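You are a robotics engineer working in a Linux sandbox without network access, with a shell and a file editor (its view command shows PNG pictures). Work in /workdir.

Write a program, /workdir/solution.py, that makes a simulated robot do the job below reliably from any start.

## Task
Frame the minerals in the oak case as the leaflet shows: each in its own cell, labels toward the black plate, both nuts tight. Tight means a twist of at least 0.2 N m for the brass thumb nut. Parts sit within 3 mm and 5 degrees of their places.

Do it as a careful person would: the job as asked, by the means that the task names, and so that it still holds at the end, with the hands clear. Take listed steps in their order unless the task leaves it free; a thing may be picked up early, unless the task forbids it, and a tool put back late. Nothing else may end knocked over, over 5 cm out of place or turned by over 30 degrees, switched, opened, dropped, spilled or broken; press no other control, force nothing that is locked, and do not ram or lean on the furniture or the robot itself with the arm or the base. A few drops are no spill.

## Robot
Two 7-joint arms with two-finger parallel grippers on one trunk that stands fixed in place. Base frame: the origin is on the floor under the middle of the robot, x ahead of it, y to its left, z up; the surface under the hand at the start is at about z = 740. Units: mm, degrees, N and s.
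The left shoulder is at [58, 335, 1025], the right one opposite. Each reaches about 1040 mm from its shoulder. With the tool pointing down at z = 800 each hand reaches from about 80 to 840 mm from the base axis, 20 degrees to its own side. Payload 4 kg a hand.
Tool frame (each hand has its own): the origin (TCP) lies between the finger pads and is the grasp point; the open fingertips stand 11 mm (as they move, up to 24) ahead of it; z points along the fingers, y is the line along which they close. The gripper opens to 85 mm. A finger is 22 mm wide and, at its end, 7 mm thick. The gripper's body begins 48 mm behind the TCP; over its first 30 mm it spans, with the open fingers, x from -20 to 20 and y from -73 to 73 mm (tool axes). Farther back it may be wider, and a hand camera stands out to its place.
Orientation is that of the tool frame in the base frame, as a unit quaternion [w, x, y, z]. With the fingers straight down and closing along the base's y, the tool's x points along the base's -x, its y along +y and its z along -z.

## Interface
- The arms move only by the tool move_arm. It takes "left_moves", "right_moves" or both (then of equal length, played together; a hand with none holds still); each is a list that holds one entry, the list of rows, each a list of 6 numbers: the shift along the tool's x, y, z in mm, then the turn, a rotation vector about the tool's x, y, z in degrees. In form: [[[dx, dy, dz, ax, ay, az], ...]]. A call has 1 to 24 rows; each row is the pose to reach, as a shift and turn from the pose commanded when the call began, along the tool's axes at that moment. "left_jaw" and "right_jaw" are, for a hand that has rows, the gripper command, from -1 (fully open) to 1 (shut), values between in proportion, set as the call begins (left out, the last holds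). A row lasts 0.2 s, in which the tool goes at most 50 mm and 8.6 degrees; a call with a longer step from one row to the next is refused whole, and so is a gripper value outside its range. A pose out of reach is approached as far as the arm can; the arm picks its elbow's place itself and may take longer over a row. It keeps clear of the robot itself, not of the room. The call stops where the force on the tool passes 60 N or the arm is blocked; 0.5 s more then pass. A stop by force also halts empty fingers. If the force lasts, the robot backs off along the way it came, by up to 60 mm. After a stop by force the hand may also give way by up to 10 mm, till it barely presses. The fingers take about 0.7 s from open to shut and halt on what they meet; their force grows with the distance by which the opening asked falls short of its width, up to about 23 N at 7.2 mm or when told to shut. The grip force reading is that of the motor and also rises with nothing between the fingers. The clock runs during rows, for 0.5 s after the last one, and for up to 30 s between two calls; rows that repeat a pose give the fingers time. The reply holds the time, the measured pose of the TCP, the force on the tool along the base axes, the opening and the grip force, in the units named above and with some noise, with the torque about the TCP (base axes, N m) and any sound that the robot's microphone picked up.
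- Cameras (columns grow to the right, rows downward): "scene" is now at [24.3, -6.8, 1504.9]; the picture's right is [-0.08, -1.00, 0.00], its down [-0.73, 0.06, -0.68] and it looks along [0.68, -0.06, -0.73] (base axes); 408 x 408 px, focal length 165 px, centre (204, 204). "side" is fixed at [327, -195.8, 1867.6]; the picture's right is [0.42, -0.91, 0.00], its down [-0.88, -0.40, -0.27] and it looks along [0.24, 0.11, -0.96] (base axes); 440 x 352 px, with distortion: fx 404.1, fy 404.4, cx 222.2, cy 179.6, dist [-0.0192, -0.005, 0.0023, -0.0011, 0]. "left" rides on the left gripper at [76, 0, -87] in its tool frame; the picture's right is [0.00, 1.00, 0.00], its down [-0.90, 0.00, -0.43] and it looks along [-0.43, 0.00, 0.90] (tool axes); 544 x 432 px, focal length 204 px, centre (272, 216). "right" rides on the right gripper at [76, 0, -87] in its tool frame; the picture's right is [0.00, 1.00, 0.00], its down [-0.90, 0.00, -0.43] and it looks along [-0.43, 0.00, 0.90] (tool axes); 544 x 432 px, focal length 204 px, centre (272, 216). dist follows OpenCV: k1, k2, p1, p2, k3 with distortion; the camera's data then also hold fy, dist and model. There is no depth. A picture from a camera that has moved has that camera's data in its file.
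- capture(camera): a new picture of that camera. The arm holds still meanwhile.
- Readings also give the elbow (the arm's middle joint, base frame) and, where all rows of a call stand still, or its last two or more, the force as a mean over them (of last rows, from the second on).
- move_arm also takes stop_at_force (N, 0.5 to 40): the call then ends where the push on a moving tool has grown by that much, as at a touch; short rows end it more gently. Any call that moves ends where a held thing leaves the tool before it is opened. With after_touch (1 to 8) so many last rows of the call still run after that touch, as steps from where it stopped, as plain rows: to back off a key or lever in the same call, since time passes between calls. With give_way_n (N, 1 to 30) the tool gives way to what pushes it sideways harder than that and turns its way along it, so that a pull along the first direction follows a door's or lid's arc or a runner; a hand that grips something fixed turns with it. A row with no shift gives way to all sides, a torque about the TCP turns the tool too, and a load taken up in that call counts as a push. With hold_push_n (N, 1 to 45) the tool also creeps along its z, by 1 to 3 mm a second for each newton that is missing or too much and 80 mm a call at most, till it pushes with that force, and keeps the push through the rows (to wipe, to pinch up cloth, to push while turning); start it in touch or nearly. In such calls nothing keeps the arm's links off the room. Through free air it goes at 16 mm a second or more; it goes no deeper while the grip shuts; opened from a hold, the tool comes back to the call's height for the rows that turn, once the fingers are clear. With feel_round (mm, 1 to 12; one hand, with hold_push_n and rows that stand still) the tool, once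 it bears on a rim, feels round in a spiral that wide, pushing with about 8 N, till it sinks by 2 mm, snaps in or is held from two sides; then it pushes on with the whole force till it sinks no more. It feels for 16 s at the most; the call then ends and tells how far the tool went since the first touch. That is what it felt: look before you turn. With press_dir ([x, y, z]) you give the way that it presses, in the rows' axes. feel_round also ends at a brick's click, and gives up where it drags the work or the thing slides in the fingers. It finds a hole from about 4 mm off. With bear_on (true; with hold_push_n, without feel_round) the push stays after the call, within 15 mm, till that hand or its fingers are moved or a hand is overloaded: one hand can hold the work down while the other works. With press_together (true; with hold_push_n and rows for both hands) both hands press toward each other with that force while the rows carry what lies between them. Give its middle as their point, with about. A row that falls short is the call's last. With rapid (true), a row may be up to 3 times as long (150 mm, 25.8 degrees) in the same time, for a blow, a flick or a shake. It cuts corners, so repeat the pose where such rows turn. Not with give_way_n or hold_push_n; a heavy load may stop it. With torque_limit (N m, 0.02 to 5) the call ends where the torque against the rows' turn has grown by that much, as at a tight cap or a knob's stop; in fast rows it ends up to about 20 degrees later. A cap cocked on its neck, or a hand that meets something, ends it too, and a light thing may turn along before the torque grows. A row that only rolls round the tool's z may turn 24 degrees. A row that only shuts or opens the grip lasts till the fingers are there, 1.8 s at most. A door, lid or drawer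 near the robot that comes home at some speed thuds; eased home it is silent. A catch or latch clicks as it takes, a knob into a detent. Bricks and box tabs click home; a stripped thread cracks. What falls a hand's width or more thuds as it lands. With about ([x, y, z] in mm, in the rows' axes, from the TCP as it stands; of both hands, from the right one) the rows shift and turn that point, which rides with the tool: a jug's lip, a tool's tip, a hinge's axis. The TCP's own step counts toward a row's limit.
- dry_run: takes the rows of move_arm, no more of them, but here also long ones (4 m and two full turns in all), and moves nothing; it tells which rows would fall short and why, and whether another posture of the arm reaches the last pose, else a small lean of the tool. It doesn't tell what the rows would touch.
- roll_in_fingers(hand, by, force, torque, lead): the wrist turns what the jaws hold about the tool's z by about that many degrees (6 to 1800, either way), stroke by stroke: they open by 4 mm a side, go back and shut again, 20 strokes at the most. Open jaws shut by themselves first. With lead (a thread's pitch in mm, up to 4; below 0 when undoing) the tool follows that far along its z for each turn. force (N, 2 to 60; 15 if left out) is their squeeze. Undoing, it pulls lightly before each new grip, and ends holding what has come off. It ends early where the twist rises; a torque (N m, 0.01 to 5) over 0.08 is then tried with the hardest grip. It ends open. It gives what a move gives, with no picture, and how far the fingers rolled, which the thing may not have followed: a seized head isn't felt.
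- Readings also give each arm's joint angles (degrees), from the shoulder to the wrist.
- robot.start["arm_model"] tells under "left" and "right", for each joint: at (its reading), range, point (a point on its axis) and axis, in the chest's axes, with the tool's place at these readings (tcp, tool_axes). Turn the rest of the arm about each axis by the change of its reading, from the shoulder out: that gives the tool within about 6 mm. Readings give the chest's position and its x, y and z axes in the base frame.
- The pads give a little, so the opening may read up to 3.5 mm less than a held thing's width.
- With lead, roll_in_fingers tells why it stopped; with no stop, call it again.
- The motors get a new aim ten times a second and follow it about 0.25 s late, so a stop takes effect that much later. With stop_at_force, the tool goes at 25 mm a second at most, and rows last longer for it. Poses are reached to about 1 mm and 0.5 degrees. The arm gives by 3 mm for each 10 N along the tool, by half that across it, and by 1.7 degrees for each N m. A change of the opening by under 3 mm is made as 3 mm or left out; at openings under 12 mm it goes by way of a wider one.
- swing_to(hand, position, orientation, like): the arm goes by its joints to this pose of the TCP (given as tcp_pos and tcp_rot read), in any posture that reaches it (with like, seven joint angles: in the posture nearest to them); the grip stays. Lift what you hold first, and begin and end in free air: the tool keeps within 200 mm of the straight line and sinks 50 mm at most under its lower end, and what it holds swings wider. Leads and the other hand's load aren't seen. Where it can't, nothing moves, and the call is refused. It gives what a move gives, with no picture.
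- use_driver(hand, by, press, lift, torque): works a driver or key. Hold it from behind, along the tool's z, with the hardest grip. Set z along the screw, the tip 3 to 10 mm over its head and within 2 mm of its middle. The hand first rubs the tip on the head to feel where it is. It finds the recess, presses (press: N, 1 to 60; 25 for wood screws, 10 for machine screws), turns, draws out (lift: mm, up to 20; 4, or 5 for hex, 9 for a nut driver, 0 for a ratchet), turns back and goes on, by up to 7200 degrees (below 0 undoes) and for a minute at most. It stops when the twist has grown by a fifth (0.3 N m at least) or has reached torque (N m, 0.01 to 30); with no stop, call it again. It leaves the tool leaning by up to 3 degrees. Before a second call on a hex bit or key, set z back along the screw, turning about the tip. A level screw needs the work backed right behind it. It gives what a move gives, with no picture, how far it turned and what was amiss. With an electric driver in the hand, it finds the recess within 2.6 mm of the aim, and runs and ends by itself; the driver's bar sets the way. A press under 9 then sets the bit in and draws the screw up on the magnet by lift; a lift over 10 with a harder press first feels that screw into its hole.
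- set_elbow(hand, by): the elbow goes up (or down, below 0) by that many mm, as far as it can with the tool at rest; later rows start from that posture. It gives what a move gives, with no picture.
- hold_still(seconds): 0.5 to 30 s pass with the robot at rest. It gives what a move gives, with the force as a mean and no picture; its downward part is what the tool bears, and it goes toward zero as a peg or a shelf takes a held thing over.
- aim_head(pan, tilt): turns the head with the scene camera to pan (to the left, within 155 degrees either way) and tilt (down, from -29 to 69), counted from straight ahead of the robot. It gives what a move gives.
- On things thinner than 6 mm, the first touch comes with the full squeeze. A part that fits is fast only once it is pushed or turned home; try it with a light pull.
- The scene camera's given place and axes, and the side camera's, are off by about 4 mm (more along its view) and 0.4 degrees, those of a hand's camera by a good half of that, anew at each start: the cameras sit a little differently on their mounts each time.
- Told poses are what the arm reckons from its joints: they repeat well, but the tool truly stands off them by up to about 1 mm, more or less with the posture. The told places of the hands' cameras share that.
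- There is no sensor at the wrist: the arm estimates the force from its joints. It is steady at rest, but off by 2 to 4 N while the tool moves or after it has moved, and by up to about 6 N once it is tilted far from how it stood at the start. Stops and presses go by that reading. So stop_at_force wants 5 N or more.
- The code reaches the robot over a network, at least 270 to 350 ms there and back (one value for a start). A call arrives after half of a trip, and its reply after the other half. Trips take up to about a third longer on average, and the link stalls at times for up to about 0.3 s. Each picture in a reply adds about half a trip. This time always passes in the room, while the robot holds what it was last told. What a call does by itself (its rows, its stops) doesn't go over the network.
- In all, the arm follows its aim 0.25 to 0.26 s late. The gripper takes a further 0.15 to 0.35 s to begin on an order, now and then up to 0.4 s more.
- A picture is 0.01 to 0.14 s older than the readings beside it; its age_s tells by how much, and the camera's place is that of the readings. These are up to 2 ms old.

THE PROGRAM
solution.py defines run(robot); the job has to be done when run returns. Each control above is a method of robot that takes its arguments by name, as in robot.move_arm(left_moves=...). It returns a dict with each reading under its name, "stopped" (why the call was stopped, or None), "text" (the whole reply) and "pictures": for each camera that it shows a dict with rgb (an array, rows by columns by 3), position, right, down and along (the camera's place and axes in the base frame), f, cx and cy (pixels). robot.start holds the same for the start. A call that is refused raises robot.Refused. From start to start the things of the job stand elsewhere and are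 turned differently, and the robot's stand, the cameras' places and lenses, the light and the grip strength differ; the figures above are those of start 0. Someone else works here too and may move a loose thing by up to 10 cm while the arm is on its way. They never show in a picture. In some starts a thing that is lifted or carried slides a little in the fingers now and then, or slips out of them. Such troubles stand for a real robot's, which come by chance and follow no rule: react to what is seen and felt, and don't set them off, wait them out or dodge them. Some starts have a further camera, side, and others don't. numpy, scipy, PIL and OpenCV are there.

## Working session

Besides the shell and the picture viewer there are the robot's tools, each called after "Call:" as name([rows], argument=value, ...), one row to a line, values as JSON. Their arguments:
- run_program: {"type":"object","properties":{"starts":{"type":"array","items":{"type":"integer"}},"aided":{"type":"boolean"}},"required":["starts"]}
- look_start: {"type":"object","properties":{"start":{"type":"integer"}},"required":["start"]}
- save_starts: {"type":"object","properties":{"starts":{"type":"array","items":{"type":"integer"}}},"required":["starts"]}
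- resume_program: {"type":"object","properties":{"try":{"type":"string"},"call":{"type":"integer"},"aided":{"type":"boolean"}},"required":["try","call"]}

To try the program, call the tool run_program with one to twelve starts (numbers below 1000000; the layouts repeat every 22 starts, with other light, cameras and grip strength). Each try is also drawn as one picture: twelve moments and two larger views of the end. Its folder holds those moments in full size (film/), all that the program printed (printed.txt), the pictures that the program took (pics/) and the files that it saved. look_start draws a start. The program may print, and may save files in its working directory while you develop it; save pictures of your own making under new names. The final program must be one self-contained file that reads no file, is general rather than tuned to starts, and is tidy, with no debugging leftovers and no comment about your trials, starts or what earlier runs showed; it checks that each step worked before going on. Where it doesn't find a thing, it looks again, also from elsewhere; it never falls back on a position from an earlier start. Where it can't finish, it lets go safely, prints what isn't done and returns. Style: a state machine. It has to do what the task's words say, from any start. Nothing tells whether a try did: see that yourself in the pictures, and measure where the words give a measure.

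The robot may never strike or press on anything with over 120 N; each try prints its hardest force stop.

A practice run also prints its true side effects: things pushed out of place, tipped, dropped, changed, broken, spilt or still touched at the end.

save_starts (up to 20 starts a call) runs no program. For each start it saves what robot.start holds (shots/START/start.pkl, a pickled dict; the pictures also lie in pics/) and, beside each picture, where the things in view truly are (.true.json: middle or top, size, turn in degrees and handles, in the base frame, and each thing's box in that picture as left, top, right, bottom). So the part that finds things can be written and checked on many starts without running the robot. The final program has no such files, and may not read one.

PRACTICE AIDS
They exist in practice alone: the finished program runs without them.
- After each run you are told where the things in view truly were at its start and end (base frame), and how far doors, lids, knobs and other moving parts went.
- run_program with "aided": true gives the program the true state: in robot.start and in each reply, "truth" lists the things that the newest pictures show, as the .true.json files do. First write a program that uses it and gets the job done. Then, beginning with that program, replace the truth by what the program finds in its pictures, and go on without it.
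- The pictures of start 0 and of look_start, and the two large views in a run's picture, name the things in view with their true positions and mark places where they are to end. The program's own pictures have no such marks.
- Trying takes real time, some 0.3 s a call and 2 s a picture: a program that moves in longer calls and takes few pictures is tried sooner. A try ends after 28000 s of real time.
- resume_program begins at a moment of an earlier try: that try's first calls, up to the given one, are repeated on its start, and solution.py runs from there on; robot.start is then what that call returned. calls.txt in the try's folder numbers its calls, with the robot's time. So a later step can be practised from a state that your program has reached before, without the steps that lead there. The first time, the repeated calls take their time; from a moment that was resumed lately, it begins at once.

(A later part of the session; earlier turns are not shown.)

```bash
cd /workdir; cat src/d_arm.py src/e_find.py src/f_plan.py
```

```text
# ----------------------------------------------------------------------------
# The arms
# ----------------------------------------------------------------------------

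DOWN = pose(rx=180)          # fingers down, the camera on the far side
FULLY_OPEN = 85.0
MOST_ROWS = 24


class Chain:
    """An arm's joints, after the model that the robot tells."""

    def __init__(self, model, chest):
        self.at, self.limits = np.array(model["at"]), np.array(model["range"])
        self.points = apply(chest, model["point"])
        self.axes = np.array(model["axis"]) @ chest[:3, :3].T
        self.axes /= norm(self.axes, axis=1, keepdims=True)
        self.tool = chest @ frame(model["tool_axes"], model["tcp"])
        self.shoulder, elbow, wrist = self.points[1::2]
        self.wrist = apply(inv(self.tool), wrist)
        self.length = norm(elbow - self.shoulder) + norm(wrist - elbow)

    def slack(self, tool):
        """How much farther the arm could stretch than this pose needs."""
        return self.length - norm(apply(tool, self.wrist) - self.shoulder)

    def within_reach(self, tool, slack=15.0):
        """The pose, drawn in toward the shoulder if it is too far out."""
        inward = (self.shoulder - apply(tool, self.wrist)) * (1, 1, 0)
        return pose(*inward / norm(inward) * 1.1 * max(0.0, slack - self.slack(tool))) @ tool

    def forward(self, joints):
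        T, points, axes = np.eye(4), [], []
        for point, axis, turn in zip(self.points, self.axes, joints - self.at):
            points.append(apply(T, point))
            axes.append(T[:3, :3] @ axis)
            T = T @ about(point, axis * turn)
        return T @ self.tool, np.array(points), np.array(axes)

    def posture(self, tool, near=None):
        """The joint angles that reach a pose with the elbow on top, or None."""
        ahead = apply(tool, self.wrist) - self.shoulder
        bearing = self.axes[0, 2] * np.degrees(np.arctan2(ahead[1], ahead[0]))
        joints = np.array([bearing, 45, 0, 70, 0, 60, 0] if near is None else near)
        free = [0, 1, 3, 4, 5, 6]
        for _ in range(40):
            T, points, axes = self.forward(joints)
            miss = np.r_[tool[:3, 3] - T[:3, 3], 5 * six(tool @ inv(T))[3:]]
            if norm(miss) < 0.5:
                room = np.minimum(joints - self.limits[:, 0], self.limits[:, 1] - joints)
                return joints if room.min() > 4 and room[6] > 15 else None
            slopes = np.c_[np.radians(np.cross(axes, T[:3, 3] - points)), 5 * axes][free].T
            step = np.linalg.solve(slopes.T @ slopes + 0.02 * np.eye(6), slopes.T @ miss)
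            joints[free] += step * min(1, 20 / np.abs(step).max())
            joints[3] = max(joints[3], 3)
        return None

    def can_go(self, start, end):
        """Whether the joints can follow the straight way between two poses."""
        joints, way = None, six(inv(start) @ end)
        for share in np.linspace(0, 1, 9):
            joints = self.posture(start @ pose(*share * way), joints)
            if joints is None or abs(joints[5]) < 15:
                return False
        return True


class Arm:
    """One arm with its gripper and camera."""

    def __init__(self, robot, side):
        self.robot, self.side, self.sign = robot, side, 1 if side == "left" else -1
        start = robot.start
        self.chain = Chain(start["arm_model"][side], frame(start["chest axes"], start["chest position"]))
        self.read(start)
        self.told_mount = inv(self.tool) @ camera_pose(start["pictures"][side])
        self.mount = self.told_mount
        self.board = None        # the board's height as this arm finds it, once it is calibrated

    def read(self, reply):
        w, x, y, z = reply[self.side + "_tcp_rot"]
        self.tool = pose(*reply[self.side + "_tcp_pos"], *Rotation.from_quat([x, y, z, w]).as_rotvec(degrees=True))
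        self.opening = reply[self.side + "_gripper_width"]
        self.stopped = reply["stopped"]

    def play(self, rows, opening=None, **options):
        if opening is not None:
            options[self.side + "_jaw"] = float(np.clip(1 - 2 * opening / FULLY_OPEN, -1, 1))
        options[self.side + "_moves"] = [np.asarray(rows, float).tolist()]
        self.read(self.robot.move_arm(**options))

    def move(self, target, step=30.0, rest=0, **options):
        """Goes straight to a pose in rows of at most step mm, and rests there for some rows."""
        way = six(inv(self.tool) @ target)
        count = int(np.ceil(max(norm(way[:3]) / step, norm(way[3:]) / min(8.0, step / 3), 1)))
        calls = int(np.ceil(count / (MOST_ROWS - rest)))
        count, done = int(np.ceil(count / calls)), np.eye(4)
        for call in range(calls):
            poses = [pose(*way * (call + min(1, (i + 1) / count)) / calls) for i in range(count + rest)]
            self.play([six(inv(done) @ T) for T in poses], **options)
            done = poses[-1]
            if self.stopped:
                return

    def settle(self, target, marks, tolerance):
        """Comes down on a pose anew, with a shake against the joints' friction, till the marks stand over their places."""
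        up = target[:3, :3].T @ Z
        lift, shake = np.r_[3 * up, 0, 0, 0], np.r_[0, 0, 0, 1.2 * up]
        for attempt in range(6):
            way = six(inv(self.tool) @ target) * (0.6 if attempt else 1.0)
            self.play([way + lift + shake] * 2 + [way + lift] * 2 + [way] * 4)
            if norm((apply(self.tool, marks) - apply(target, marks))[:, :2], axis=1).max() < tolerance:
                return

    def jaws(self, opening):
        self.play(np.zeros((5, 6)), opening)

    def swing(self, target):
        """Goes to a pose through free air by the joints, and ends with the elbow on top."""
        x, y, z, w = Rotation.from_matrix(target[:3, :3]).as_quat()
        joints = self.chain.posture(target)
        like = {} if joints is None else {"like": joints.tolist()}
        self.read(self.robot.swing_to(hand=self.side, position=target[:3, 3].tolist(), orientation=[w, x, y, z], **like))

    def go(self, target):
        """Goes to a pose through free air, straight if the joints can follow."""
        if self.chain.can_go(self.tool, target):
            self.move(target, rest=2)
        else:
            self.swing(target)

    def roll(self, by, torque):
        """Turns a nut with the fingers. Returns how far they went, and whether the twist rose to the torque."""
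        reply = self.robot.roll_in_fingers(hand=self.side, by=by, force=15, torque=torque, lead=float(np.sign(by)) * PITCH)
        self.read(reply)
        return abs(reply["fingers rolled"]), "twist" in (self.stopped or "")

    def look(self):
        picture = self.robot.capture(camera=self.side)["pictures"][self.side]
        self.tool = camera_pose(picture) @ inv(self.told_mount)
        return View(picture, self.tool, self.mount, self.opening)


def camera_pose(picture):
    return frame([picture["right"], picture["down"], picture["along"]], picture["position"])


# ----------------------------------------------------------------------------
# Searching the bench
# ----------------------------------------------------------------------------

BENCH = ((300.0, -800.0), (1000.0, 700.0))
CELL = 2.0


def edge_map(views, z, tint, area):
    """The edges at height z as seen from above."""
    (x0, y0), (x1, y1) = area
    grid = np.stack(np.meshgrid(np.arange(x0, x1, CELL), np.arange(y0, y1, CELL), z), -1)[:, :, 0]
    total, weights = 0, 0
    for view in views:
        coarse = grid[::4, ::4]
        seen = view.sees(coarse.reshape(-1, 3)).reshape(coarse.shape[:2])
        weight = seen * (300 / norm(coarse - view.camera[:3, 3], axis=2)) ** 3
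        weight = cv2.resize(weight.astype(np.float32), level.shape[::-1])[..., None]
        total = total + weight * directions(view.colours(view.project(grid)) @ np.float32(tint))
        weights = weights + weight
    return total / (weights + 0.05)


def guesses(views, shape, board, period, count, area=BENCH):
    """The level poses at which the shape's upper edges suit the views best."""
    rows = shape.rows[(shape.rows[:, 5] > 0) & shape.rows[:, 9:12].any(1)]
    points, tint = rows[:, :3], rows[0, 9:12]
    bright = -rows[:, 6:9] * np.sign(rows[:, 9:12] @ tint)[:, None] / len(rows)
    edges = edge_map(views, board + points[0, 2], tint, area)
    radius = norm(points[:, :2], axis=1).max()
    half = int(radius / CELL) + 2
    yaws = np.linspace(0, period, int(np.radians(period) * radius / 3) + 1, endpoint=False)
    best, best_yaw = np.zeros((2, *edges.shape[:2]), np.float32)
    for yaw in yaws:
        kernel = np.zeros((2 * half + 1, 2 * half + 1, 2), np.float32)
        cells = np.rint(apply(pose(rz=yaw), points) / CELL).astype(int) + half
        np.add.at(kernel, (cells[:, 1], cells[:, 0]), apply(pose(rz=yaw), bright)[:, :2])
        score = sum(cv2.filter2D(edges[..., k], -1, kernel[..., k], borderType=cv2.BORDER_CONSTANT) for k in (0, 1))
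        best_yaw[score > best] = yaw
        best = np.maximum(best, score)
    poses = []
    for _ in range(count):
        row, column = np.unravel_index(best.argmax(), best.shape)
        poses.append((best[row, column], pose(*(area[0] + CELL * np.array([column, row])), board, rz=best_yaw[row, column])))
        cv2.circle(best, (int(column), int(row)), int(max(radius / 3, 20) / CELL), 0, -1)
    return poses


def agreement(views, shape, T):
    matches = [Match(view, shape, T, 1.5) for view in views]
    return sum((np.abs(m.misses(T)) < 0.7).sum() for m in matches) / max(1, sum(m.expected for m in matches))


def covers(T, shape, other):
    """Whether the other pose lies within the ground plan of a shape at T."""
    point, boxes = apply(inv(T), other[:3, 3])[:2], np.asarray(shape.boxes)[..., :2]
    return ((point > boxes.min((0, 1)) - 8) & (point < boxes.max((0, 1)) + 8)).all()


def search(views, shape, height, period, count, taken=(), area=BENCH):
    """Up to count poses of a level shape at this height, away from the things that are taken for something else."""
    ranked = []
    for score, T in guesses(views, shape, height, period, count + 16, area):
        T, share = fit(views, shape, T, (3, 3, 0, 0, 0, 3 * (period > 1)), (3, 1.5))
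        if share > 0.6 and not (shape.beyond and agreement(views, shape.beyond, T) > 0.3):
            ranked.append((share + score / 2, T))
    found = []
    for _, T in sorted(ranked, key=lambda entry: -entry[0]):
        if not any(covers(*thing, T) for thing in [*taken, *((U, shape) for U in found)]):
            found.append(T)
    return found[:count]


def samples(view, T, points, blockers=()):
    """The colours at those points of the frame T that the view shows."""
    points = apply(T, points)
    pixels = np.rint(view.project(points[view.sees(points, blockers)])).astype(int)
    return view.rgb[pixels[:, 1], pixels[:, 0]]


def plate_faces_away(views, case):
    """Whether the wall on the case's -x side is bare where the black plate should be."""
    ratios = []
    for view in views:
        sight = apply(inv(case), view.camera[:3, 3]) + OUTER[0] * X
        middle, sides = (samples(view, case, [(-OUTER[0], y, z) for y in ys for z in (16, 22, 28)])
                         for ys in (range(-35, 36, 5), [*range(-120, -55, 5), *range(60, 121, 5)]))
        if -sight[0] > 0.12 * norm(sight) and min(len(middle), len(sides)) > 20:
            ratios.append(np.median(middle.sum(1)) / np.median(sides.sum(1)))
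    return bool(ratios) and min(ratios) > 0.92


def stone_colour(views, tile):
    """A stone's brightness, redness and blueness against the grey of its tile."""
    stone = [(STONE_X + x, y, z) for x in (-6, 0, 6) for y in (-6, 0, 6) for z in (12, 18, 24)]
    slab = [(x, y, TILE_HEIGHT) for x in range(-7, 24, 6) for y in range(-22, 23, 11) if x == 23 or abs(y) == 22]
    ratios = []
    for view in views:
        colours, greys = samples(view, tile, stone), samples(view, tile, slab, [(tile, TILE.boxes[:1])])
        if len(colours) > 20 and len(greys) > 4:
            usable = colours[colours.max(1) < 250]
            ratios.append(np.log((np.median(usable if len(usable) > 4 else colours, 0) + 8) / (np.median(greys, 0) + 8)))
    red, green, blue = np.median(ratios, 0) if ratios else np.full(3, 9.0)
    return np.array([(red + green + blue) / 3, red - green, blue - green])


def name_stones(views, tiles, names):
    """Tells which of the tiles bears which of the named stones."""
    colours = np.array([stone_colour(views, tile) for tile in tiles]).reshape(-1, 1, 3)
    unlike = norm((colours - [STONES[name] for name in names]) * (0.4, 1, 1), axis=2)
    return {names[j]: tiles[i] for i, j in zip(*linear_sum_assignment(unlike ** 2)) if unlike[i, j] < 0.6}


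# ----------------------------------------------------------------------------
# Choosing a hand and a grip
# ----------------------------------------------------------------------------

CARRY_HEIGHT = STUD_TOP + 12          # of a carried part's underside above the board
LEAST_SLACK = 7.0

# hand: the tool's pose in the part's frame. tilt: how far a standing part is tipped as the fingers shut on it.
Grip = namedtuple("Grip", "cost hand tilt")
# width: between the pads. opening: on the way to the part. turns: those that leave the part the same.
# guides: the heights above its place at which it meets something narrow. marks: the points that meet it,
# and aim: how near their places they must be. sinks: how far past a guide it has to get.
# play: how far it may shift and turn in the fingers.
Kind = namedtuple("Kind", "shape width opening turns guides marks aim sinks play grips")
Plan = namedtuple("Plan", "cost arm grip start place")


def grip(x, y, depth, turn, pitch, width, tilt=0.0, cost=0.0):
    """Fingertips at x, y and no lower than depth, leaning away from the camera by pitch."""
    depth += 11 * np.sin(np.radians(abs(pitch)))
    hand = pose(x, y, depth, rz=turn) @ pose(ry=-pitch) @ DOWN @ pose(z=-fingertip(width))
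    return Grip(cost + abs(pitch) / 10 + abs(tilt) / 2, hand, about(8 * Z, tilt * Y))


def divider_grips(spots, pitches):
    """Deep grips near the middle come first."""
    return [grip(0, y, depth, 90, pitch, 4, tilt, cost=abs(y) / 20 + depth)
            for (y, depth), pitch, tilt in itertools.product(spots, pitches, (0, 4, -4, 7, -7))]


LONG = Kind(LONG_DIVIDER, 4.0, 18.0, (0, 180), (RIM - FLOOR,),
            [(0, -LONG_HALF, 0), (0, LONG_HALF, 0)], 0.5, 2.3, (0.7, 0.5, 0.5, 5, 0.3, 0.5),
            divider_grips(((0, 3.5), (-12, 3.5), (12, 3.5), (0, 8)), range(15, 46, 5)))
SHORT = Kind(SHORT_DIVIDER, 4.0, 18.0, (0, 180), (RIM - FLOOR,),
             [(0, -SHORT_HALF, 0), (0, SHORT_HALF, 0)], 0.4, 2.3, (0.7, 0.1, 0, 5, 0.3, 0.5),
             divider_grips(((-17, 3.5), (-18, 8), (-26, 9.6)), range(25, 51, 5)))
SPECIMEN = Kind(TILE, 23.0, 38.0, (0,), (RIM - FLOOR, DIVIDER_HEIGHT),
                [(-TILE_HALF, -TILE_HALF, 0), (TILE_HALF, TILE_HALF, 0)], 0.6, 5.0, (1.5, 1.5, 0.4, 1, 1, 5),
                [grip(STONE_X, 0, TILE_HEIGHT + 2.5, turn, pitch, 22, cost=turn / 90)
                 for turn in (0, 180) for pitch in range(-30, 41, 5)])
GLAZED = Kind(FRONT, 14.0, 30.0, (0, 180), (STUD_TOP - RIM,),
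              [(0, -STUD_Y, 0), (0, STUD_Y, 0)], 0.55, 2.3, (1, 1, 1, 3, 2, 0.5),
              [grip(x, 0, 5, 90, pitch, 14) for x in (-67, 67) for pitch in range(20, 41, 5)])
THUMB_NUT = Kind(NUT, 26.0, 44.0, range(0, 360, 45), (STUD_TOP - RIM - FRONT_HEIGHT,),
                 [(0, 0, 0)], 0.3, 2.5, (1, 1, 0, 0, 0, 0),
                 [grip(0, 0, 4.5, 0, pitch, 26) for pitch in range(0, 41, 10)])


@functools.cache
def hand_points(opening):
    """Points all over the gripper, its camera and the wrist, in the tool frame."""
    boxes = [*gripper_boxes(opening), ((38, -25, -120), (95, 25, -78)), ((-45, -45, -220), (45, 45, -140))]
    points = []
    for low, high in boxes:
        grid = np.stack(np.meshgrid(*(np.linspace(a, b, int((b - a) / 6) + 2) for a, b in zip(low, high))), -1)
        points.append(grid[((grid == low) | (grid == high)).any(-1)])
    return np.concatenate(points)


def is_clear(points, board, obstacles, margin=1.5):
    """Whether these points stay above the board and out of the obstacles."""
    points = points[points[:, 2] < board + CARRY_HEIGHT]
    if (points[:, 2] < board + margin).any():
        return False
    for T, boxes in obstacles:
        local, boxes = apply(inv(T), points)[:, None], np.asarray(boxes)
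        if ((local > boxes[:, 0] - margin) & (local < boxes[:, 1] + margin)).all(2).any():
            return False
    return True


def best_plan(arms, kind, grips, start, place, board, obstacles):
    """The easiest way to take a part from the start to the place, or None."""
    starts, places = ([T @ pose(rz=turn) for turn in kind.turns] for T in (start, place))
    options = []
    for arm, choice in itertools.product(arms, grips):
        slack = arm.chain.slack
        for start in starts:
            pick = start @ choice.tilt @ choice.hand
            room = min(slack(pick), slack(raised(pick, 40)))
            if room < LEAST_SLACK or slack(pick) < slack(start @ choice.hand) - 1e-6:
                continue
            for place in places:
                put, high = place @ choice.hand, at_height(place, board + CARRY_HEIGHT) @ choice.hand
                least = min(room, slack(put), slack(high))
                turning = abs(wrap(yaw_of(put) - yaw_of(pick))) / 400 + abs(yaw_of(put)) / 2000
                if least > LEAST_SLACK:
                    cost = choice.cost + max(0.0, 40 - least) / 12 - least / 1000 + turning
                    options.append(Plan(cost, arm, choice, start, place))
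    for plan in sorted(options, key=lambda option: option.cost):
        pick, put = plan.start @ plan.grip.tilt @ plan.grip.hand, plan.place @ plan.grip.hand
        if (is_clear(apply(pick, hand_points(kind.opening)), board, obstacles)
                and is_clear(apply(put, hand_points(kind.width + 5)), board, obstacles)
                and all(plan.arm.chain.posture(tool) is not None for tool in (pick, put))):
            return plan
    return None


def free_spots(area, board, obstacles):
    """Points of the area (a convex outline) with room for a specimen or a nut."""
    room = np.array([(x, y, 5) for x in range(-40, 41, 4) for y in range(-40, 41, 4)])
    solids = [(T, [(np.min(boxes, (0, 1)), np.max(boxes, (0, 1)))]) for T, boxes in obstacles]
    (x0, y0), (x1, y1) = area.min(0), area.max(0)
    return [(x, y) for x in np.arange(x0, x1, 15.0) for y in np.arange(y0, y1, 15.0)
            if cv2.pointPolygonTest(area, (float(x), float(y)), False) >= 0
            and is_clear(room + (x, y, board), board, solids)]
```

```bash
cd /workdir; cat src/e_tumbled.py; cat tloc.py tl.sh ed.py dev.py lg.py st.py
```

```text
# ----------------------------------------------------------------------------
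# Finding a part that may lie any way up
# ----------------------------------------------------------------------------

SCATTER = 170.0              # how far from where it fell a part is looked for


def inside(points, obstacles, margin):
    """Which points lie in one of the obstacles, or within the margin of it."""
    found = np.zeros(points.shape[:-1], bool)
    for T, boxes in obstacles:
        local = apply(inv(T), points)
        for low, high in np.asarray(boxes):
            found |= ((local > low - margin) & (local < high + margin)).all(-1)
    return found


def rank(views, shape, poses):
    """How well the shape suits the views at each of many poses."""
    rows = np.float32(shape.rows[::len(shape.rows) // 130 + 1])
    tint, signs = tuple(rows[0, 9:12]), np.sign(rows[:, 9:12] @ rows[0, 9:12])
    points, along = rows[:, :3].T, np.cross(rows[:, 3:6], rows[:, 6:9]).T
    scores = np.zeros(len(poses))
    for view, first in itertools.product(views, range(0, len(poses), 1000)):
        local = np.float32(inv(view.camera) @ poses[first:first + 1000])
        turn, shift = local[:, :3, :3], local[:, :3, 3:]
        shown = facing(rows, -(turn * shift).sum(1))
        sided, either = view.support(turn @ points + shift, turn @ along, tint)
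        scores[first:first + 1000] += ((np.where(signs, signs * shown * sided, either) - 0.15) * shown ** 2).sum(1)
    return scores / len(rows) / len(views)


def sight_lines(view, tint):
    """The directions to both ends of each straight edge in the picture."""
    level = cv2.normalize(cv2.GaussianBlur(view.rgb @ np.float32(tint), (0, 0), 0.7), None, 0, 255, cv2.NORM_MINMAX)
    lines = cv2.createLineSegmentDetector(scale=1.0, quant=1.2).detect(np.uint8(level))[0].reshape(-1, 2, 2)
    flat = (lines[norm(lines[:, 0] - lines[:, 1], axis=1) > 12] - view.centre) / view.f
    return np.dstack([flat, np.ones(flat.shape[:2])]) @ view.camera[:3, :3].T


def straight_edges(views, tint, spot, obstacles):
    """The ends of straight edges near the spot that belong to no known thing.

    Each end is tried at all heights, and stays where the views agree best.
    """
    edges, weights = [], []
    heights = spot[2] + np.arange(-11.0, 112, 2)
    for view in views:
        eye = view.camera[:3, 3]
        for rays in sight_lines(view, tint):
            first, last = eye + (heights[:, None] - eye[2]) * (rays / rays[:, 2:])[:, None]
            ends = np.stack(np.broadcast_arrays(first[:, None], last), 2).reshape(-1, 2, 3)
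            near = norm((ends.mean(1) - spot)[:, :2], axis=1) < SCATTER
            if not near.any():
                continue
            points = np.float32(np.linspace(ends[:, 0], ends[:, 1], 8, axis=2)[..., 1:-1])
            seen = [T[:3, :3] @ points + T[:3, 3:] for T in np.float32(inv([other.camera for other in views]))]
            scores = np.mean([other.support(local, local[..., -1:] - local[..., :1], tint) for other, local in zip(views, seen)], (0, 1, 3))
            best = scores.argmax()
            if near[best] and inside(points[best].T, obstacles, 3).mean() < 0.7:
                edges.append(ends[best])
                weights.append((scores[best] - 0.3) * min(norm(ends[best, 0] - ends[best, 1]), 40))
    edges = np.reshape(edges, (-1, 2, 3))
    return edges[distinct(edges.mean(1), np.array(weights), 2, 80)]


def distinct(features, scores, apart, count):
    """The indices of up to count best scores above zero whose features lie apart."""
    chosen, scores = [], scores.copy()
    while len(chosen) < count and scores.max(initial=0) > 0:
        chosen.append(scores.argmax())
        scores[norm(features - features[chosen[-1]], axis=1) < apart] = 0
    return chosen


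def poses_along(edges, shape, random, count=100000):
    """Poses that lay one of the shape's long edges along one of the given ones."""
    seen, own = (np.asarray(lines)[random.integers(len(lines), size=count)] for lines in (edges, shape.lines))
    share = np.clip(random.uniform(-1, 2, (count, 1)), 0, 1)
    frames = np.tile(np.eye(4), (2, count, 1, 1))
    for T, ends in zip(frames, (seen, own)):
        along = unit(ends[:, 1] - ends[:, 0])
        across = unit(np.cross(along, random.normal(size=(count, 3))))
        T[:, :3] = np.dstack([along, across, np.cross(along, across), ends[:, 0] + share * (ends[:, 1] - ends[:, 0])])
    return frames[0] @ inv(frames[1])


def nut_poses(spot):
    """A nut upright or on its side, all round the spot, on the table, the board and the front."""
    steps = np.arange(-SCATTER, SCATTER, 3.0)
    shifts = np.array([(x, y, z, 0) for x in steps for y in steps for z in (-9, 0, RIM + 7, RIM + FRONT_HEIGHT)]) + (*spot, 0)
    ways = [pose(), *(pose(z=NUT_RADIUS, rz=yaw) @ pose(ry=90) for yaw in range(0, 180, 30))]
    return np.concatenate([way + shifts[:, :, None] * (0, 0, 0, 1) for way in ways])


def climb(views, shape, poses, random):
    """Jogs each of the poses toward a better rank."""
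    size = np.ptp(shape.rows[:, :3], axis=0).max()
    for step in (2.0, 1.5, 1.0, 0.7, 0.4):
        jogs = np.array([pose(), *(pose(*jog) for jog in random.normal(0, [step] * 3 + [130 * step / size] * 3, (30, 6)))])
        tried = poses[:, None] @ jogs
        scores = rank(views, shape, tried.reshape(-1, 4, 4)).reshape(len(poses), -1)
        poses = tried[np.arange(len(poses)), scores.argmax(1)]
    return poses, scores.max(1)


@functools.cache
def twins(shape):
    """The turns that leave the box round a shape's edges as it is."""
    low, high = shape.rows[:, :3].min(0), shape.rows[:, :3].max(0)
    return [about((low + high) / 2, turn.as_rotvec(degrees=True)) for turn in Rotation.create_group("O")
            if np.allclose(np.abs(turn.apply(high - low)), high - low, atol=1)]


def locate(views, shapes, spot, obstacles):
    """The poses near the spot at which the views show one of the shapes, the clearest first."""
    def possible(poses):
        points = (poses[:, :3, :3] @ shape.lattice((0.2, 0.5, 0.8)).T + poses[:, :3, 3:]).transpose(0, 2, 1)
        lit = shape.rows[0, 12] or poses[:, 2, :3] @ shape.rows[0, 3:6] > 0.3
        return (inside(points, obstacles, 0.5).mean(1) < 0.25) & (points[..., 2].min(1) > spot[2] - 10) & np.bool_(lit)

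    random, found = np.random.default_rng(0), []
    edges = straight_edges(views, tuple(shapes[0].rows[0, 9:12]), spot, obstacles) if shapes[0].lines else None
    for shape in shapes:
        middle = np.r_[shape.rows[:, :3].mean(0), 1]
        poses = poses_along(edges, shape, random) if shape.lines else nut_poses(spot)
        poses = poses[np.argsort(-rank(views, shape, poses))[:10000]]
        chosen = distinct(poses @ middle, rank(views, shape, poses) * possible(poses), 2, 300)
        poses, scores = climb(views, shape, poses[chosen], random)
        for T, twin in itertools.product(poses[distinct(poses @ middle, scores * possible(poses), 5, 8)], twins(shape)):
            T, share = fit(views, shape, T @ twin, (2, 2, 2, 5, 5, 5), (2.5, 1.5), obstacles, middle[:3])
            if possible(T[None]):
                found.append(((share - 0.4) * sum(view.shows(shape, T, obstacles).sum() for view in views), share, T, shape))
    return sorted(found, key=lambda entry: -entry[0])


from sd import *
import time
def known(d):
    """obstacles from truth: level things other than the fallen one; other fallen ones as boxes"""
    K=ld(d['run']+'/kept.pkl')[1]; k=K[min(K)]; obs=[(k['case'],CASE.boxes),(k['case'],LEAFLET),*k['feet']]
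    for t in d['all']:
        n=t['name']; sh=LONG_DIVIDER if 'long' in n else SHORT_DIVIDER if 'short' in n else FRONT if 'glazed' in n else NUT if 'nut' in n else TILE if n.endswith('specimen') else None
        if t is d['t'] or sh is None: continue
        if not t.get('tilt'): obs.append((pose(*t['centre'][:2],t['foot_top_z'][0]-749+k['board'],rz=t['yaw']+90),sh.boxes))
        else:
            for j,e in enumerate(D):
                if e['run']==d['run'] and e['t']['name']==n and norm(np.subtract(e['t']['centre'],t['centre']))<2.5 and os.path.exists(f'/tmp/ok{j}.pkl'): obs.append((ld(f'/tmp/ok{j}.pkl'),sh.boxes))
    return obs,k['board']
_se=straight_edges
def cached(views,tint,spot,obs):
    f=f'/tmp/edges{j}.pkl'
    if not os.path.exists(f): pickle.dump(_se(views,tint,spot,obs),open(f,'wb'))
    return ld(f)
import sd; sd.straight_edges=cached
if __name__=='__main__':
  ims=[]; R={}
  for j in (eval(sys.argv[1]) if sys.argv[1:] else range(len(D))):
    d=D[j]; n=d['t']['name']; sh=(LONG_DIVIDER,LYING_LONG) if 'long' in n else (SHORT_DIVIDER,LYING_SHORT) if 'short' in n else (FRONT,) if 'glazed' in n else (TUMBLED_NUT,) if 'nut' in n else (TUMBLED_TILE,)
    views=[logview(g) for g in P(d['run'])[d['i']:d['i']+5]]; obs,board=known(d); t0=time.time()
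    r=locate(views,sh,np.r_[d['spot'],board],obs); c=(0,0,d['t']['size'][2]/2)
    def who(T):
        p=apply(T,c); t=min(d['all'],key=lambda t:norm(t['centre']-p)); return t,norm(t['centre']-p)
    r=[e for e in r if who(e[2])[0] is d['t'] or who(e[2])[1]>25 or not who(e[2])[0].get('tilt')]
    f=lambda e:f"{e[0]:.0f}/{e[1]:.2f} e{norm(apply(e[2],c)-d['t']['centre']):.1f} t{lean_of(e[2]):.0f}"+(str(apply(inv(obs[0][0])@e[2],c).round().astype(int)) if norm(apply(e[2],c)-d['t']['centre'])>35 else '')
    ok=r and norm(apply(r[0][2],c)-d['t']['centre'])<3 and abs(lean_of(r[0][2])-d['t'].get('tilt',0))<5
    far=[e for e in r if norm(apply(e[2],c)-d['t']['centre'])>35]
    print(j,n[:5],d['t'].get('tilt'),'ok ' if ok else 'BAD',' | '.join(map(f,r[:1]+[e for e in r if e[2][:3,2]@r[0][2][:3,2]<.9][:1]+far[:1])),f'{time.time()-t0:.0f}s',flush=True)
    if ok: pickle.dump(r[0][2],open(f'/tmp/ok{j}.pkl','wb'))
export OMP_NUM_THREADS=1; N=$(python -c "import pickle;print(len(pickle.load(open('drops.pkl','rb'))))"); (python tloc.py "range(${1:-0},$N,2)" > /tmp/a.txt 2>&1 & python tloc.py "range(${1:-0}+1,$N,2)" >/tmp/b.txt 2>&1; wait); sort -n /tmp/a.txt /tmp/b.txt
def sub(f,a,b):
    s=open(f).read(); assert s.count(a)==1,(f,a,s.count(a)); open(f,'w').write(s.replace(a,b))
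def between(f,a,b,new):
    s=open(f).read(); i=s.index(a); j=s.index(b,i); open(f,'w').write(s[:i]+new+s[j:])
A,B,C,D,E,F,G=['src/'+n+'.py' for n in 'a_base b_edges c_parts d_arm e_find f_plan g_job'.split()]

T_='src/e_tumbled.py'
import pickle,glob,json,os
from PIL import Image
for _f in ('a_base.py','b_edges.py','c_parts.py','d_arm.py','e_find.py','e_tumbled.py'):
    if os.path.exists('src/'+_f): exec(compile(open('src/'+_f).read(),_f,'exec'))
campose=camera_pose
a=np.radians(25.48)
NOM=np.eye(4); NOM[:3,:3]=np.c_[[0,1,0],[-np.cos(a),0,-np.sin(a)],[-np.sin(a),0,np.cos(a)]]
NOMS={'left':pose(75.2,.7,-88.1)@NOM,'right':pose(75.0,.4,-87.0)@NOM}
def mkview(p,side,w=85.1,fix=np.zeros(6)):
    v=View(p,campose(p)@inv(NOMS[side]),NOMS[side]@pose(*fix),w); v.side=side; return v
def logview(g,mount=None):
    v=View(dict(rgb=g['rgb'],f=204.3,cx=272,cy=216),g['tool'],g['mount'] if mount is None else mount,g['w']); v.side=g['side']; return v
def loadpic(f):
    p=json.load(open(f[:-4]+'.json')); p['rgb']=np.array(Image.open(f).convert('RGB')); return p
def draw(view,items,s=3,crop=None):
    im=cv2.resize(view.rgb,None,fx=s,fy=s,interpolation=cv2.INTER_CUBIC).clip(0,255).astype(np.uint8)
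    for m,T in items:
        if not len(m.points): continue
        r=m.misses(T); uv=view.project(apply(T,m.points))
        for q,e in zip(uv,r):
            cv2.circle(im,tuple(np.round(((q+.5)*s-.5)*8).astype(int)),8,(0,255,0) if abs(e)<.7 else (255,0,0),-1,cv2.LINE_AA,3)
    if crop: im=im[crop[1]*s:crop[3]*s,crop[0]*s:crop[2]*s]
    return im
def sheet(ims,cols,out='v/a.png'):
    h=max(i.shape[0] for i in ims); w=max(i.shape[1] for i in ims)
    W=np.zeros((h*((len(ims)+cols-1)//cols),w*cols,3),np.uint8)
    for k,i in enumerate(ims): W[h*(k//cols):h*(k//cols)+i.shape[0],w*(k%cols):w*(k%cols)+i.shape[1]]=i
    cv2.imwrite(out,W[...,::-1])
def ld(f): return pickle.load(open(f,'rb'))
np.set_printoptions(suppress=True,precision=2,linewidth=200)
def pics(d):
    L=ld(d+'/log.pkl')
    for g in L: g['rgb']=cv2.imdecode(g['rgb'],1)
    return L
def show(d,ids,cols=2,s=2,crop=None,fits=True):
    L=pics(d); ims=[]
    for i in ids:
        g=L[i]; v=logview(g); it=[(Match(v,globals()[n],Q,1.5,b),Q) for n,T,Q,sh,b,who in g['fits']] if fits else []
        im=np.ascontiguousarray(draw(v,it,s,crop)); cv2.putText(im,f"{i} {g['tag']}",(5,20),0,.7,(255,255,0),2); ims.append(im)
    sheet(ims,cols)
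"""lg.py RUN [from-regex] [n] : compact log"""
import sys,re
L=open(f'runs/{sys.argv[1]}/log.txt').read().split('\n')
a=0
if len(sys.argv)>2:
    pat=sys.argv[2]; k=1
    if '@' in pat: pat,k=pat.split('@'); k=int(k)
    a=[i for i,l in enumerate(L) if re.search(pat,l)][k-1]
n=int(sys.argv[3]) if len(sys.argv)>3 else 60
only=sys.argv[4] if len(sys.argv)>4 else None
for l in L[a:a+n]:
    if only and not re.search(only,l): continue
    l=re.sub(r'\[\s*(-?\d+\s+){6}-?\d+\]','',l)
    l=re.sub(r'(\d\.\d)\d',r'\1',l) if 'share' not in l else re.sub(r'(?<!share )(?<![\d.])(-?\d+\.\d)\d',r'\1',l)
    l=re.sub(r'\s+',' ',l).replace('[ ','[').replace(' ]',']').replace('. ',' ').replace('.]',']').replace('-0 ','0 ').replace('-0]','0]')
    print(l[:230])
import re,sys,glob
for r in sys.argv[1:]:
  for f in sorted(glob.glob(f'runs/{r}*/log.txt')):
    print('==',f.split('/')[1]); 
    for blk in open(f).read().split('  PLAN ')[1:]:
        h=blk.split('\n')[0]; name=h.split(' aside')[0]; pitch=re.search(r'pitch (\S+)',h)[1]
        w=re.findall(r'jaws<grasp.* w (\S+) (\S+)',blk); ih=re.findall(r'inhand \[([^\]]*)\]',blk); rel=re.findall(r'sits_right.*share (\S+) n \d+ d \[([^\]]*)\]',blk)
        f1=lambda s:' '.join(f'{float(x):.1f}' for x in s.split())
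        st=[l.split()[0] for l in blk.split('\n') if re.match(r'[a-z_]+ .*\[\d+s\]$',l)]
        odd=[s for s in st if s not in 'approach grasp lift carry align insert set_in release verify choose start_nut tighten withdraw'.split()]
        print(name[:5],name.split()[-1][0],'p'+pitch,'w',w and w[0][0],'ih',ih and f1(ih[0]),'|T',blk.count('TOUCH'),'S',blk.count('settle<'),'| v',rel and rel[-1][0],rel and f1(' '.join(rel[-1][1].split()[:3])),*odd)
```

```bash
cd /workdir; ls runs | tail -20; python st.py 032 033 | grep -v "^\(ameth\|pyrit\|malac\|rose\|jaspe\|lapis\|calci\|obsid\)"
```

```text
027_start128
027_start131
028_start0
029_start0
030_start0
030_start3
031_start0
031_start3
032_start1
032_start2
032_start3
032_start4
032_start5
032_start6
033_start1
033_start2
034_start3
034_start4
034_start7
034_start9
== 032_start1
long  r p15 w 3.9 ih 0.2 -0.2 0.1 -0.8 0.0 0.1 |T 0 S 4 | v 1.00 0.5 0.1 0.2
short r p25 w 3.9 ih 0.2 0.3 0.2 -0.0 0.0 0.1 |T 0 S 1 | v 1.00 -0.1 -0.0 -0.1
short r p25 w 3.9 ih 0.2 0.8 0.3 -0.0 0.0 0.1 |T 0 S 4 | v 1.00 0.1 0.0 -0.1
short l p25 w 3.9 ih [] |T 0 S 0 | v [] [] recover survey find_parts survey find_parts
== 032_start2
long  l p20 w 3.9 ih -0.2 -0.5 0.6 0.1 -0.0 0.1 |T 0 S 6 | v 1.00 0.3 -0.0 0.3
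short l p40 w 3.9 ih [] |T 0 S 0 | v [] [] recover survey find_parts
short l p40 w 3.9 ih -0.1 -0.7 0.4 0.4 -0.0 0.1 |T 1 S 2 | v 1.00 0.2 0.0 -0.1
short l p35 w 3.9 ih [] |T 0 S 0 | v [] [] recover survey find_parts
short l p25 w 3.9 ih -0.2 -0.5 0.6 0.5 -0.0 0.1 |T 0 S 3 | v 1.00 -0.3 -0.0 0.1 survey find_parts
== 032_start3
long  r p15 w 3.8 ih -0.5 0.5 -0.7 -0.0 -0.0 -0.1 |T 0 S 5 | v 1.00 0.2 -0.3 -0.0
short r p25 w 3.8 ih -0.3 0.3 0.3 0.2 -0.0 -0.0 |T 0 S 2 | v 1.00 0.3 0.0 -0.0
short l p30 w 3.8 ih -0.4 -0.5 0.2 -0.6 -0.0 -0.2 |T 0 S 2 | v 1.00 -0.2 0.0 -0.1
short l p25 w 3.8 ih -0.3 -0.1 -0.1 0.1 -0.0 -0.0 |T 1 S 1 | v 1.00 0.1 0.0 0.1
glaze r p20 w 14.0 ih -0.3 0.8 -0.4 -0.1 0.2 -0.1 |T 0 S 2 | v 0.99 -0.1 0.9 -0.5
thumb r p0 w 25.2 ih -0.1 0.4 0.4 0.0 0.0 -0.0 |T 1 S 4 | v 0.96 0.1 0.1 0.2
thumb r p0 w 25.2 ih -1.4 0.5 -0.2 0.0 0.0 -0.0 |T 5 S 11 | v 0.93 -0.6 -0.3 0.3
== 032_start4
long  r p15 w 3.9 ih 0.1 0.3 -0.3 -0.2 0.0 0.0 |T 0 S 6 | v 1.00 0.4 -0.2 0.1
short r p25 w 3.9 ih 0.1 0.7 0.3 -0.7 0.0 -0.1 |T 1 S 6 | v 1.00 -0.1 0.0 -0.2
short r p25 w 3.9 ih 0.1 -0.2 -0.4 -0.0 0.0 -0.0 |T 0 S 2 | v 1.00 0.1 0.0 -0.2
short l p25 w 3.9 ih -0.1 -0.1 -0.3 -0.2 -0.0 0.1 |T 0 S 2 | v 1.00 -0.3 -0.0 -0.1
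glaze r p20 w 14.0 ih 0.1 0.2 -0.9 -0.1 0.3 -0.1 |T 0 S 3 | v 0.97 0.2 0.1 -0.2
thumb r p0 w 25.5 ih -0.6 -0.1 -1.1 -0.0 0.0 -0.0 |T 5 S 16 | v 0.94 -0.6 0.7 0.3
thumb r p0 w 25.5 ih -1.1 -0.1 -0.8 -0.0 0.0 0.0 |T 1 S 6 | v 0.96 0.0 0.4 0.2
== 032_start5
long  r p15 w 3.9 ih -0.2 -0.0 0.6 -0.0 -0.0 0.2 |T 1 S 2 | v 1.00 -0.0 -0.6 0.0
short r p25 w 3.9 ih -0.2 0.7 0.0 0.2 -0.0 0.1 |T 0 S 3 | v 1.00 0.3 0.0 -0.1
short r p25 w 3.9 ih -0.2 0.8 0.6 0.1 -0.0 0.1 |T 1 S 1 | v 1.00 0.0 0.0 -0.1
short l p25 w 3.9 ih 0.0 -0.4 -0.2 -0.9 0.0 -0.1 |T 1 S 3 | v 1.00 0.1 0.0 0.1 draw_out
glaze r p20 w 14.0 ih 0.0 0.5 -0.3 0.2 0.3 0.2 |T 0 S 1 | v 0.99 0.3 0.9 -0.1
thumb r p0 w 24.8 ih -0.6 0.2 -0.3 0.0 -0.0 0.0 |T 3 S 5 | v 0.97 -0.5 -0.1 -0.0
thumb r p0 w 24.8 ih -0.1 0.2 -0.2 -0.0 0.0 -0.0 |T 5 S 14 | v 0.94 -0.3 -0.6 0.4
== 032_start6
long  r p15 w 4.0 ih -0.2 0.4 0.3 -0.0 -0.0 0.1 |T 0 S 2 | v 1.00 0.1 0.5 -0.2
short r p25 w 4.0 ih -0.2 0.2 0.1 -0.1 -0.0 0.0 |T 1 S 2 | v 1.00 -0.4 -0.0 -0.2
short r p25 w 4.0 ih -0.2 0.2 0.4 -0.7 -0.0 -0.0 |T 0 S 3 | v 1.00 0.0 -0.0 -0.1
short l p25 w 4.0 ih -0.1 0.2 0.1 0.3 -0.0 0.1 |T 1 S 2 | v 1.00 -0.1 0.0 -0.0
glaze r p20 w 14.0 ih -0.0 1.2 -1.1 0.0 0.3 0.1 |T 0 S 3 | v 0.99 -0.3 1.1 -0.5
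thumb r p0 w 25.6 ih 0.0 0.2 -0.3 -0.0 0.0 -0.0 |T 1 S 5 | v 0.89 0.5 -0.3 0.2
thumb r p0 w 25.6 ih 0.3 0.2 -0.1 -0.0 -0.0 0.0 |T 1 S 1 | v 0.93 0.2 -0.8 0.6
== 033_start1
long  r p15 w 3.9 ih [] |T 0 S 0 | v [] [] recover
short r p25 w 3.9 ih 0.2 -0.1 -0.9 -0.0 0.0 0.1 |T 1 S 4 | v 1.00 -0.2 0.0 -0.0
short r p25 w 3.9 ih 0.2 -0.9 -1.5 -3.5 0.0 0.1 |T 2 S 1 | v 1.00 -0.3 -0.0 -0.0
short l p25 w 3.9 ih -0.0 0.1 -0.9 -0.5 0.0 0.0 |T 0 S 3 | v 1.00 0.4 0.0 0.2
glaze r p20 w 14.0 ih 0.6 0.5 -0.2 0.4 0.3 0.2 |T 0 S 2 | v 0.99 -0.3 1.1 -0.4
== 033_start2
long  l p20 w 3.9 ih -0.1 0.1 -0.6 -0.2 -0.0 0.1 |T 0 S 2 | v 1.00 -0.2 -0.5 0.2
short l p40 w 3.9 ih -0.0 -2.2 -1.8 -3.9 0.0 0.2 |T 0 S 3 | v 1.00 -0.3 0.0 0.0
short l p35 w 3.9 ih -0.1 -0.3 0.7 -0.1 -0.0 0.1 |T 0 S 2 | v 1.00 -0.0 0.0 0.0
short l p25 w 3.9 ih -0.1 -0.3 0.6 0.6 -0.0 0.1 |T 0 S 1 | v 1.00 -0.5 -0.0 0.0
glaze r p20 w 14.0 ih -0.2 1.0 -3.1 0.1 1.9 0.4 |T 0 S 2 | v 0.99 -0.6 0.2 -0.7
```

```bash
cd /workdir; cp -r src old/src_035pre; cat tplan.py; cat truth.py; cat mkdrops.py sd.py; python - <<'E'
import pickle
s=pickle.load(open('shots/0/start.pkl','rb'))
print(s['arm_model']['left']['range'])
E
grep -h "roll<" runs/032_start3/log.txt | cut -c1-330 | head -8; grep -h -m3 -o "the force on the tool changed.*" runs/032_start3/calls.txt; head -c 600 runs/032_start3/calls.txt
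```

```text
exec(open('dev.py').read()); exec(open('src/f_plan.py').read())
from truth import truth
import sys,time,types
names=['amethyst','pyrite','malachite','rose','jasper','lapis','calcite','obsidian']
for s in (map(int,sys.argv[1:]) if sys.argv[1:] else range(22)):
    T=truth(s); st=ld(f'shots/{s}/start.pkl'); t0=time.time()
    arms=[Arm(types.SimpleNamespace(start=st),x) for x in ('left','right')]
    get=lambda n:[pose(t['centre'][0],t['centre'][1],749,rz=t['yaw']+90) for t in T if t['name'].startswith(n)]
    C=get('oak spec')[0]
    parts=[[LONG,get('long')[0],pose(z=FLOOR)]]+[[SHORT,P,pose(y=y,z=FLOOR,rz=90)] for P,y in zip(sorted(get('short'),key=lambda P:P[1,3]),SLOT_YS)]
    parts+=[[SPECIMEN,get(n)[0],pose(31 if i<4 else -31,93-62*(i%4),FLOOR)] for i,n in enumerate(names)]
    parts+=[[GLAZED,get('glazed')[0],pose(z=RIM)]]+[[THUMB_NUT,P,pose(y=y,z=60)] for P,y in zip(get('brass'),(136,-136))]
    out=[]; area=cv2.convexHull(np.float32([p[1][:2,3] for p in parts]))[:,0]; fixed=[(p[1],FEET[p[0].shape]) for p in parts[:4]]
    for p in parts:
        k=p[0]; obs=[(C,CASE.boxes)]+fixed+[(q[1],q[0].shape.boxes) for q in parts if q is not p]
        G=k.grips[:1] if k is THUMB_NUT else k.grips
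        def d(pl):
            H=pl.grip.hand; tipp=apply(H,(0,0,fingertip(k.width)))
            pitch=np.degrees(np.arcsin(H[2,0])); turn=yaw_of(pl.place@H)-yaw_of(C)
            sl=min(pl.arm.chain.slack(pl.start@pl.grip.tilt@H),pl.arm.chain.slack(raised(pl.place@H,60)))
            return f"{pl.arm.side[0].upper()}{turn:.0f}/{pitch:.0f}"+(f"y{tipp[1]:.0f}" if abs(tipp[1])>1 else '')+(f't{abs(np.degrees(pl.grip.tilt[0,2])):.0f}' if abs(pl.grip.tilt[0,2])>.01 else '')+(f"s{sl:.0f}" if sl<30 else '')
        pl=best_plan(arms,k,G,p[1],C@p[2],749,obs)
        if pl: out.append(d(pl))
        else:
            best=None
            sp=free_spots(area,749,obs+fixed+[(C,[((-74,-148,0),(74,148,46))])])
            for x,y in sp:
                S=pose(x,y,749,rz=yaw_of(C))
                b=best_plan(arms,k,G,S,C@p[2],749,obs); a=b and best_plan(arms,k,k.grips,p[1],S,749,obs)
                if a and (best is None or a.cost+b.cost<best[0]): best=(a.cost+b.cost,a,b,S)
            out.append(f'[{len(sp)} {d(best[1])} {apply(inv(C),best[3][:3,3])[:2].round()} {d(best[2])}]' if best else 'NONE%d'%len(sp))
        p[1]=C@p[2]
    print(s,' '.join(out).replace('-0','0'),round(time.time()-t0,1))
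import json,glob
def truth(s):
    T=[]
    for f in sorted(glob.glob(f'shots/{s}/pics/*.true.json')):
        for t in json.load(open(f))['things']:
            if not any(u['name']==t['name'] and u['centre']==t['centre'] for u in T): T.append(t)
    return T
exec(open('dev.py').read())
import sys
D=[]
for r in sorted(sum((glob.glob(f'runs/{a}*') for a in sys.argv[1:]),[])):
    L=ld(r+'/log.pkl'); i=0
    while i<len(L):
        if L[i]['tag'].startswith('recover'):
            name=L[i]['tag'][8:]; G=L[i:i+5]
            T=[]
            for g in G:
                for t in g['truth']:
                    if not any(u['name']==t['name'] and norm(np.subtract(u['centre'],t['centre']))<3 for u in T): T.append(t)
            tl=G[2]['tool']; d=tl[:3,0]*(1,1,0); spot=tl[:3,3]+40*d/norm(d)
            t=min([t for t in T if name[:4] in t['name'] and name.split()[-1][:4] in t['name']],key=lambda t:norm(t['centre']-spot))
            D.append(dict(run=r,i=i,name=name,t=t,all=T,spot=spot[:2]))
            print(len(D)-1,r[5:],i,name,'off',(t['centre'][:2]-spot[:2]).round(),'tilt',t.get('tilt'),'z',np.subtract(t['foot_top_z'],749))
            i+=5
        else: i+=1
pickle.dump(D,open('drops.pkl','wb'))
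exec(open('dev.py').read())
import sys,functools
D=ld('drops.pkl'); P=functools.cache(pics)
def crop(d,k,half=55,s=2):
    v=logview(P(d['run'])[d['i']+k]); c=v.project(np.array([d['t']['centre']]))[0]
    M=np.array([[s,0,-s*(c[0]-half)],[0,s,-s*(c[1]-half)]]); return cv2.warpAffine(v.rgb,M,(2*half*s,)*2,flags=cv2.INTER_CUBIC).clip(0,255).astype(np.uint8)
if __name__=='__main__':
    ims=[]
    for j,d in enumerate(D):
        if (sys.argv[1] in d['t']['name']):
            im=crop(d,2,*([55,2] if sys.argv[1]!='div' else [110,1])); cv2.putText(im,f"{j} {d['name'][:5]} {d['t'].get('tilt')}",(3,15),0,.55,(0,255,255),2); ims.append(im)
    sheet(ims,7 if sys.argv[1]!='div' else 6,f'v/{sys.argv[2]}.png')
[[-175.0, 175.0], [-126.0, 126.0], [-175.0, 175.0], [2.0, 145.0], [-175.0, 175.0], [-117.0, 117.0], [-175.0, 175.0]]
  #423 roll<tighten r 980.2 [549.5  84.3 844. ] [  -0.     0.9 -130.5] F [0.2 0.2 1. ] w 38.1 0.0 [  50   57   26   56  -24   72 -158]  ['fingers rolled: 810.0']
  #424 roll<tighten r 1040.4 [549.6  84.  842.8] [  -0.3    0.6 -131.1] F [ 1.3  0.6 -0.1] w 38.1 0.0 [  51   57   28   56  -25   72 -158]  ['fingers rolled: 720.0']
  #425 roll<tighten r 1110.0 [549.7  84.  842.1] [  0.1   0.6 -76.6] F [-0.1 -0.2 -1.1] w 37.1 0.0 [  47   56   18   56  -16   70 -108] the twist at the wrist rose to the torque asked for ['fingers rolled: 682.0']
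  #426 roll<<genexpr><tighten r 1122.5 [549.6  84.  842.2] [  0.3   0.5 -86.9] F [-0.2  1.3 -0.3] w 38.5 0.0 [  48   56   20   56  -18   70 -117] the twist at the wrist rose to the torque asked for ['fingers rolled: 1.0']
  #427 roll<tighten r 1136.8 [549.6  83.9 842.1] [  0.5   0.4 -82.7] F [1.1 0.2 0. ] w 38.1 0.0 [  48   56   19   56  -17   70 -114] the twist at the wrist rose to the torque asked for ['fingers rolled: 33.0']
  #465 roll<tighten r 1268.8 [ 569.6 -188.   842.1] [  0.4  -0.9 178.6] F [ 1.   0.9 -0.1] w 38.1 0.0 [  40   47   44   87  -36   61 -168]  ['fingers rolled: 860.0']
  #466 roll<tighten r 1328.9 [ 569.4 -187.7  839.9] [ -0.    0.5 178.2] F [ 0.3  0.7 -0.3] w 38.1 0.1 [  41   48   46   87  -37   61 -168]  ['fingers rolled: 720.0']
  #467 roll<tighten r 1394.4 [ 569.3 -187.8  839.6] [-0.1  0.3  8.5] F [0.2 1.5 0.5] w 37.4 0.1 [14 42 -3 85  2 53 -9] the twist at the wrist rose to the torque asked for ['fingers rolled: 579.0']
1 7.6 s swing_to
2 18.7 s swing_to
3 19.1 s capture
4 24.7 s swing_to
5 25.0 s capture
6 28.2 s swing_to
7 28.6 s capture
8 33.8 s swing_to
9 34.1 s capture
10 40.5 s swing_to
11 45.0 s swing_to
12 45.3 s capture
13 50.8 s swing_to
14 51.1 s capture
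15 54.3 s swing_to
16 54.6 s capture
17 59.9 s swing_to
18 60.2 s capture
19 68.5 s swing_to
20 68.8 s capture
21 74.0 s swing_to
22 74.4 s capture
23 78.2 s swing_to
24 78.6 s capture
25 83.2 s swing_to
26 83.5 s capture
27 90.0 s swing_to
28 90.3 s capture
29 94.1 s swing_to
30 94.4 s capture
31 98.0 s swing_to
32 101.0 s swing_to
33 101.3 s capt
```

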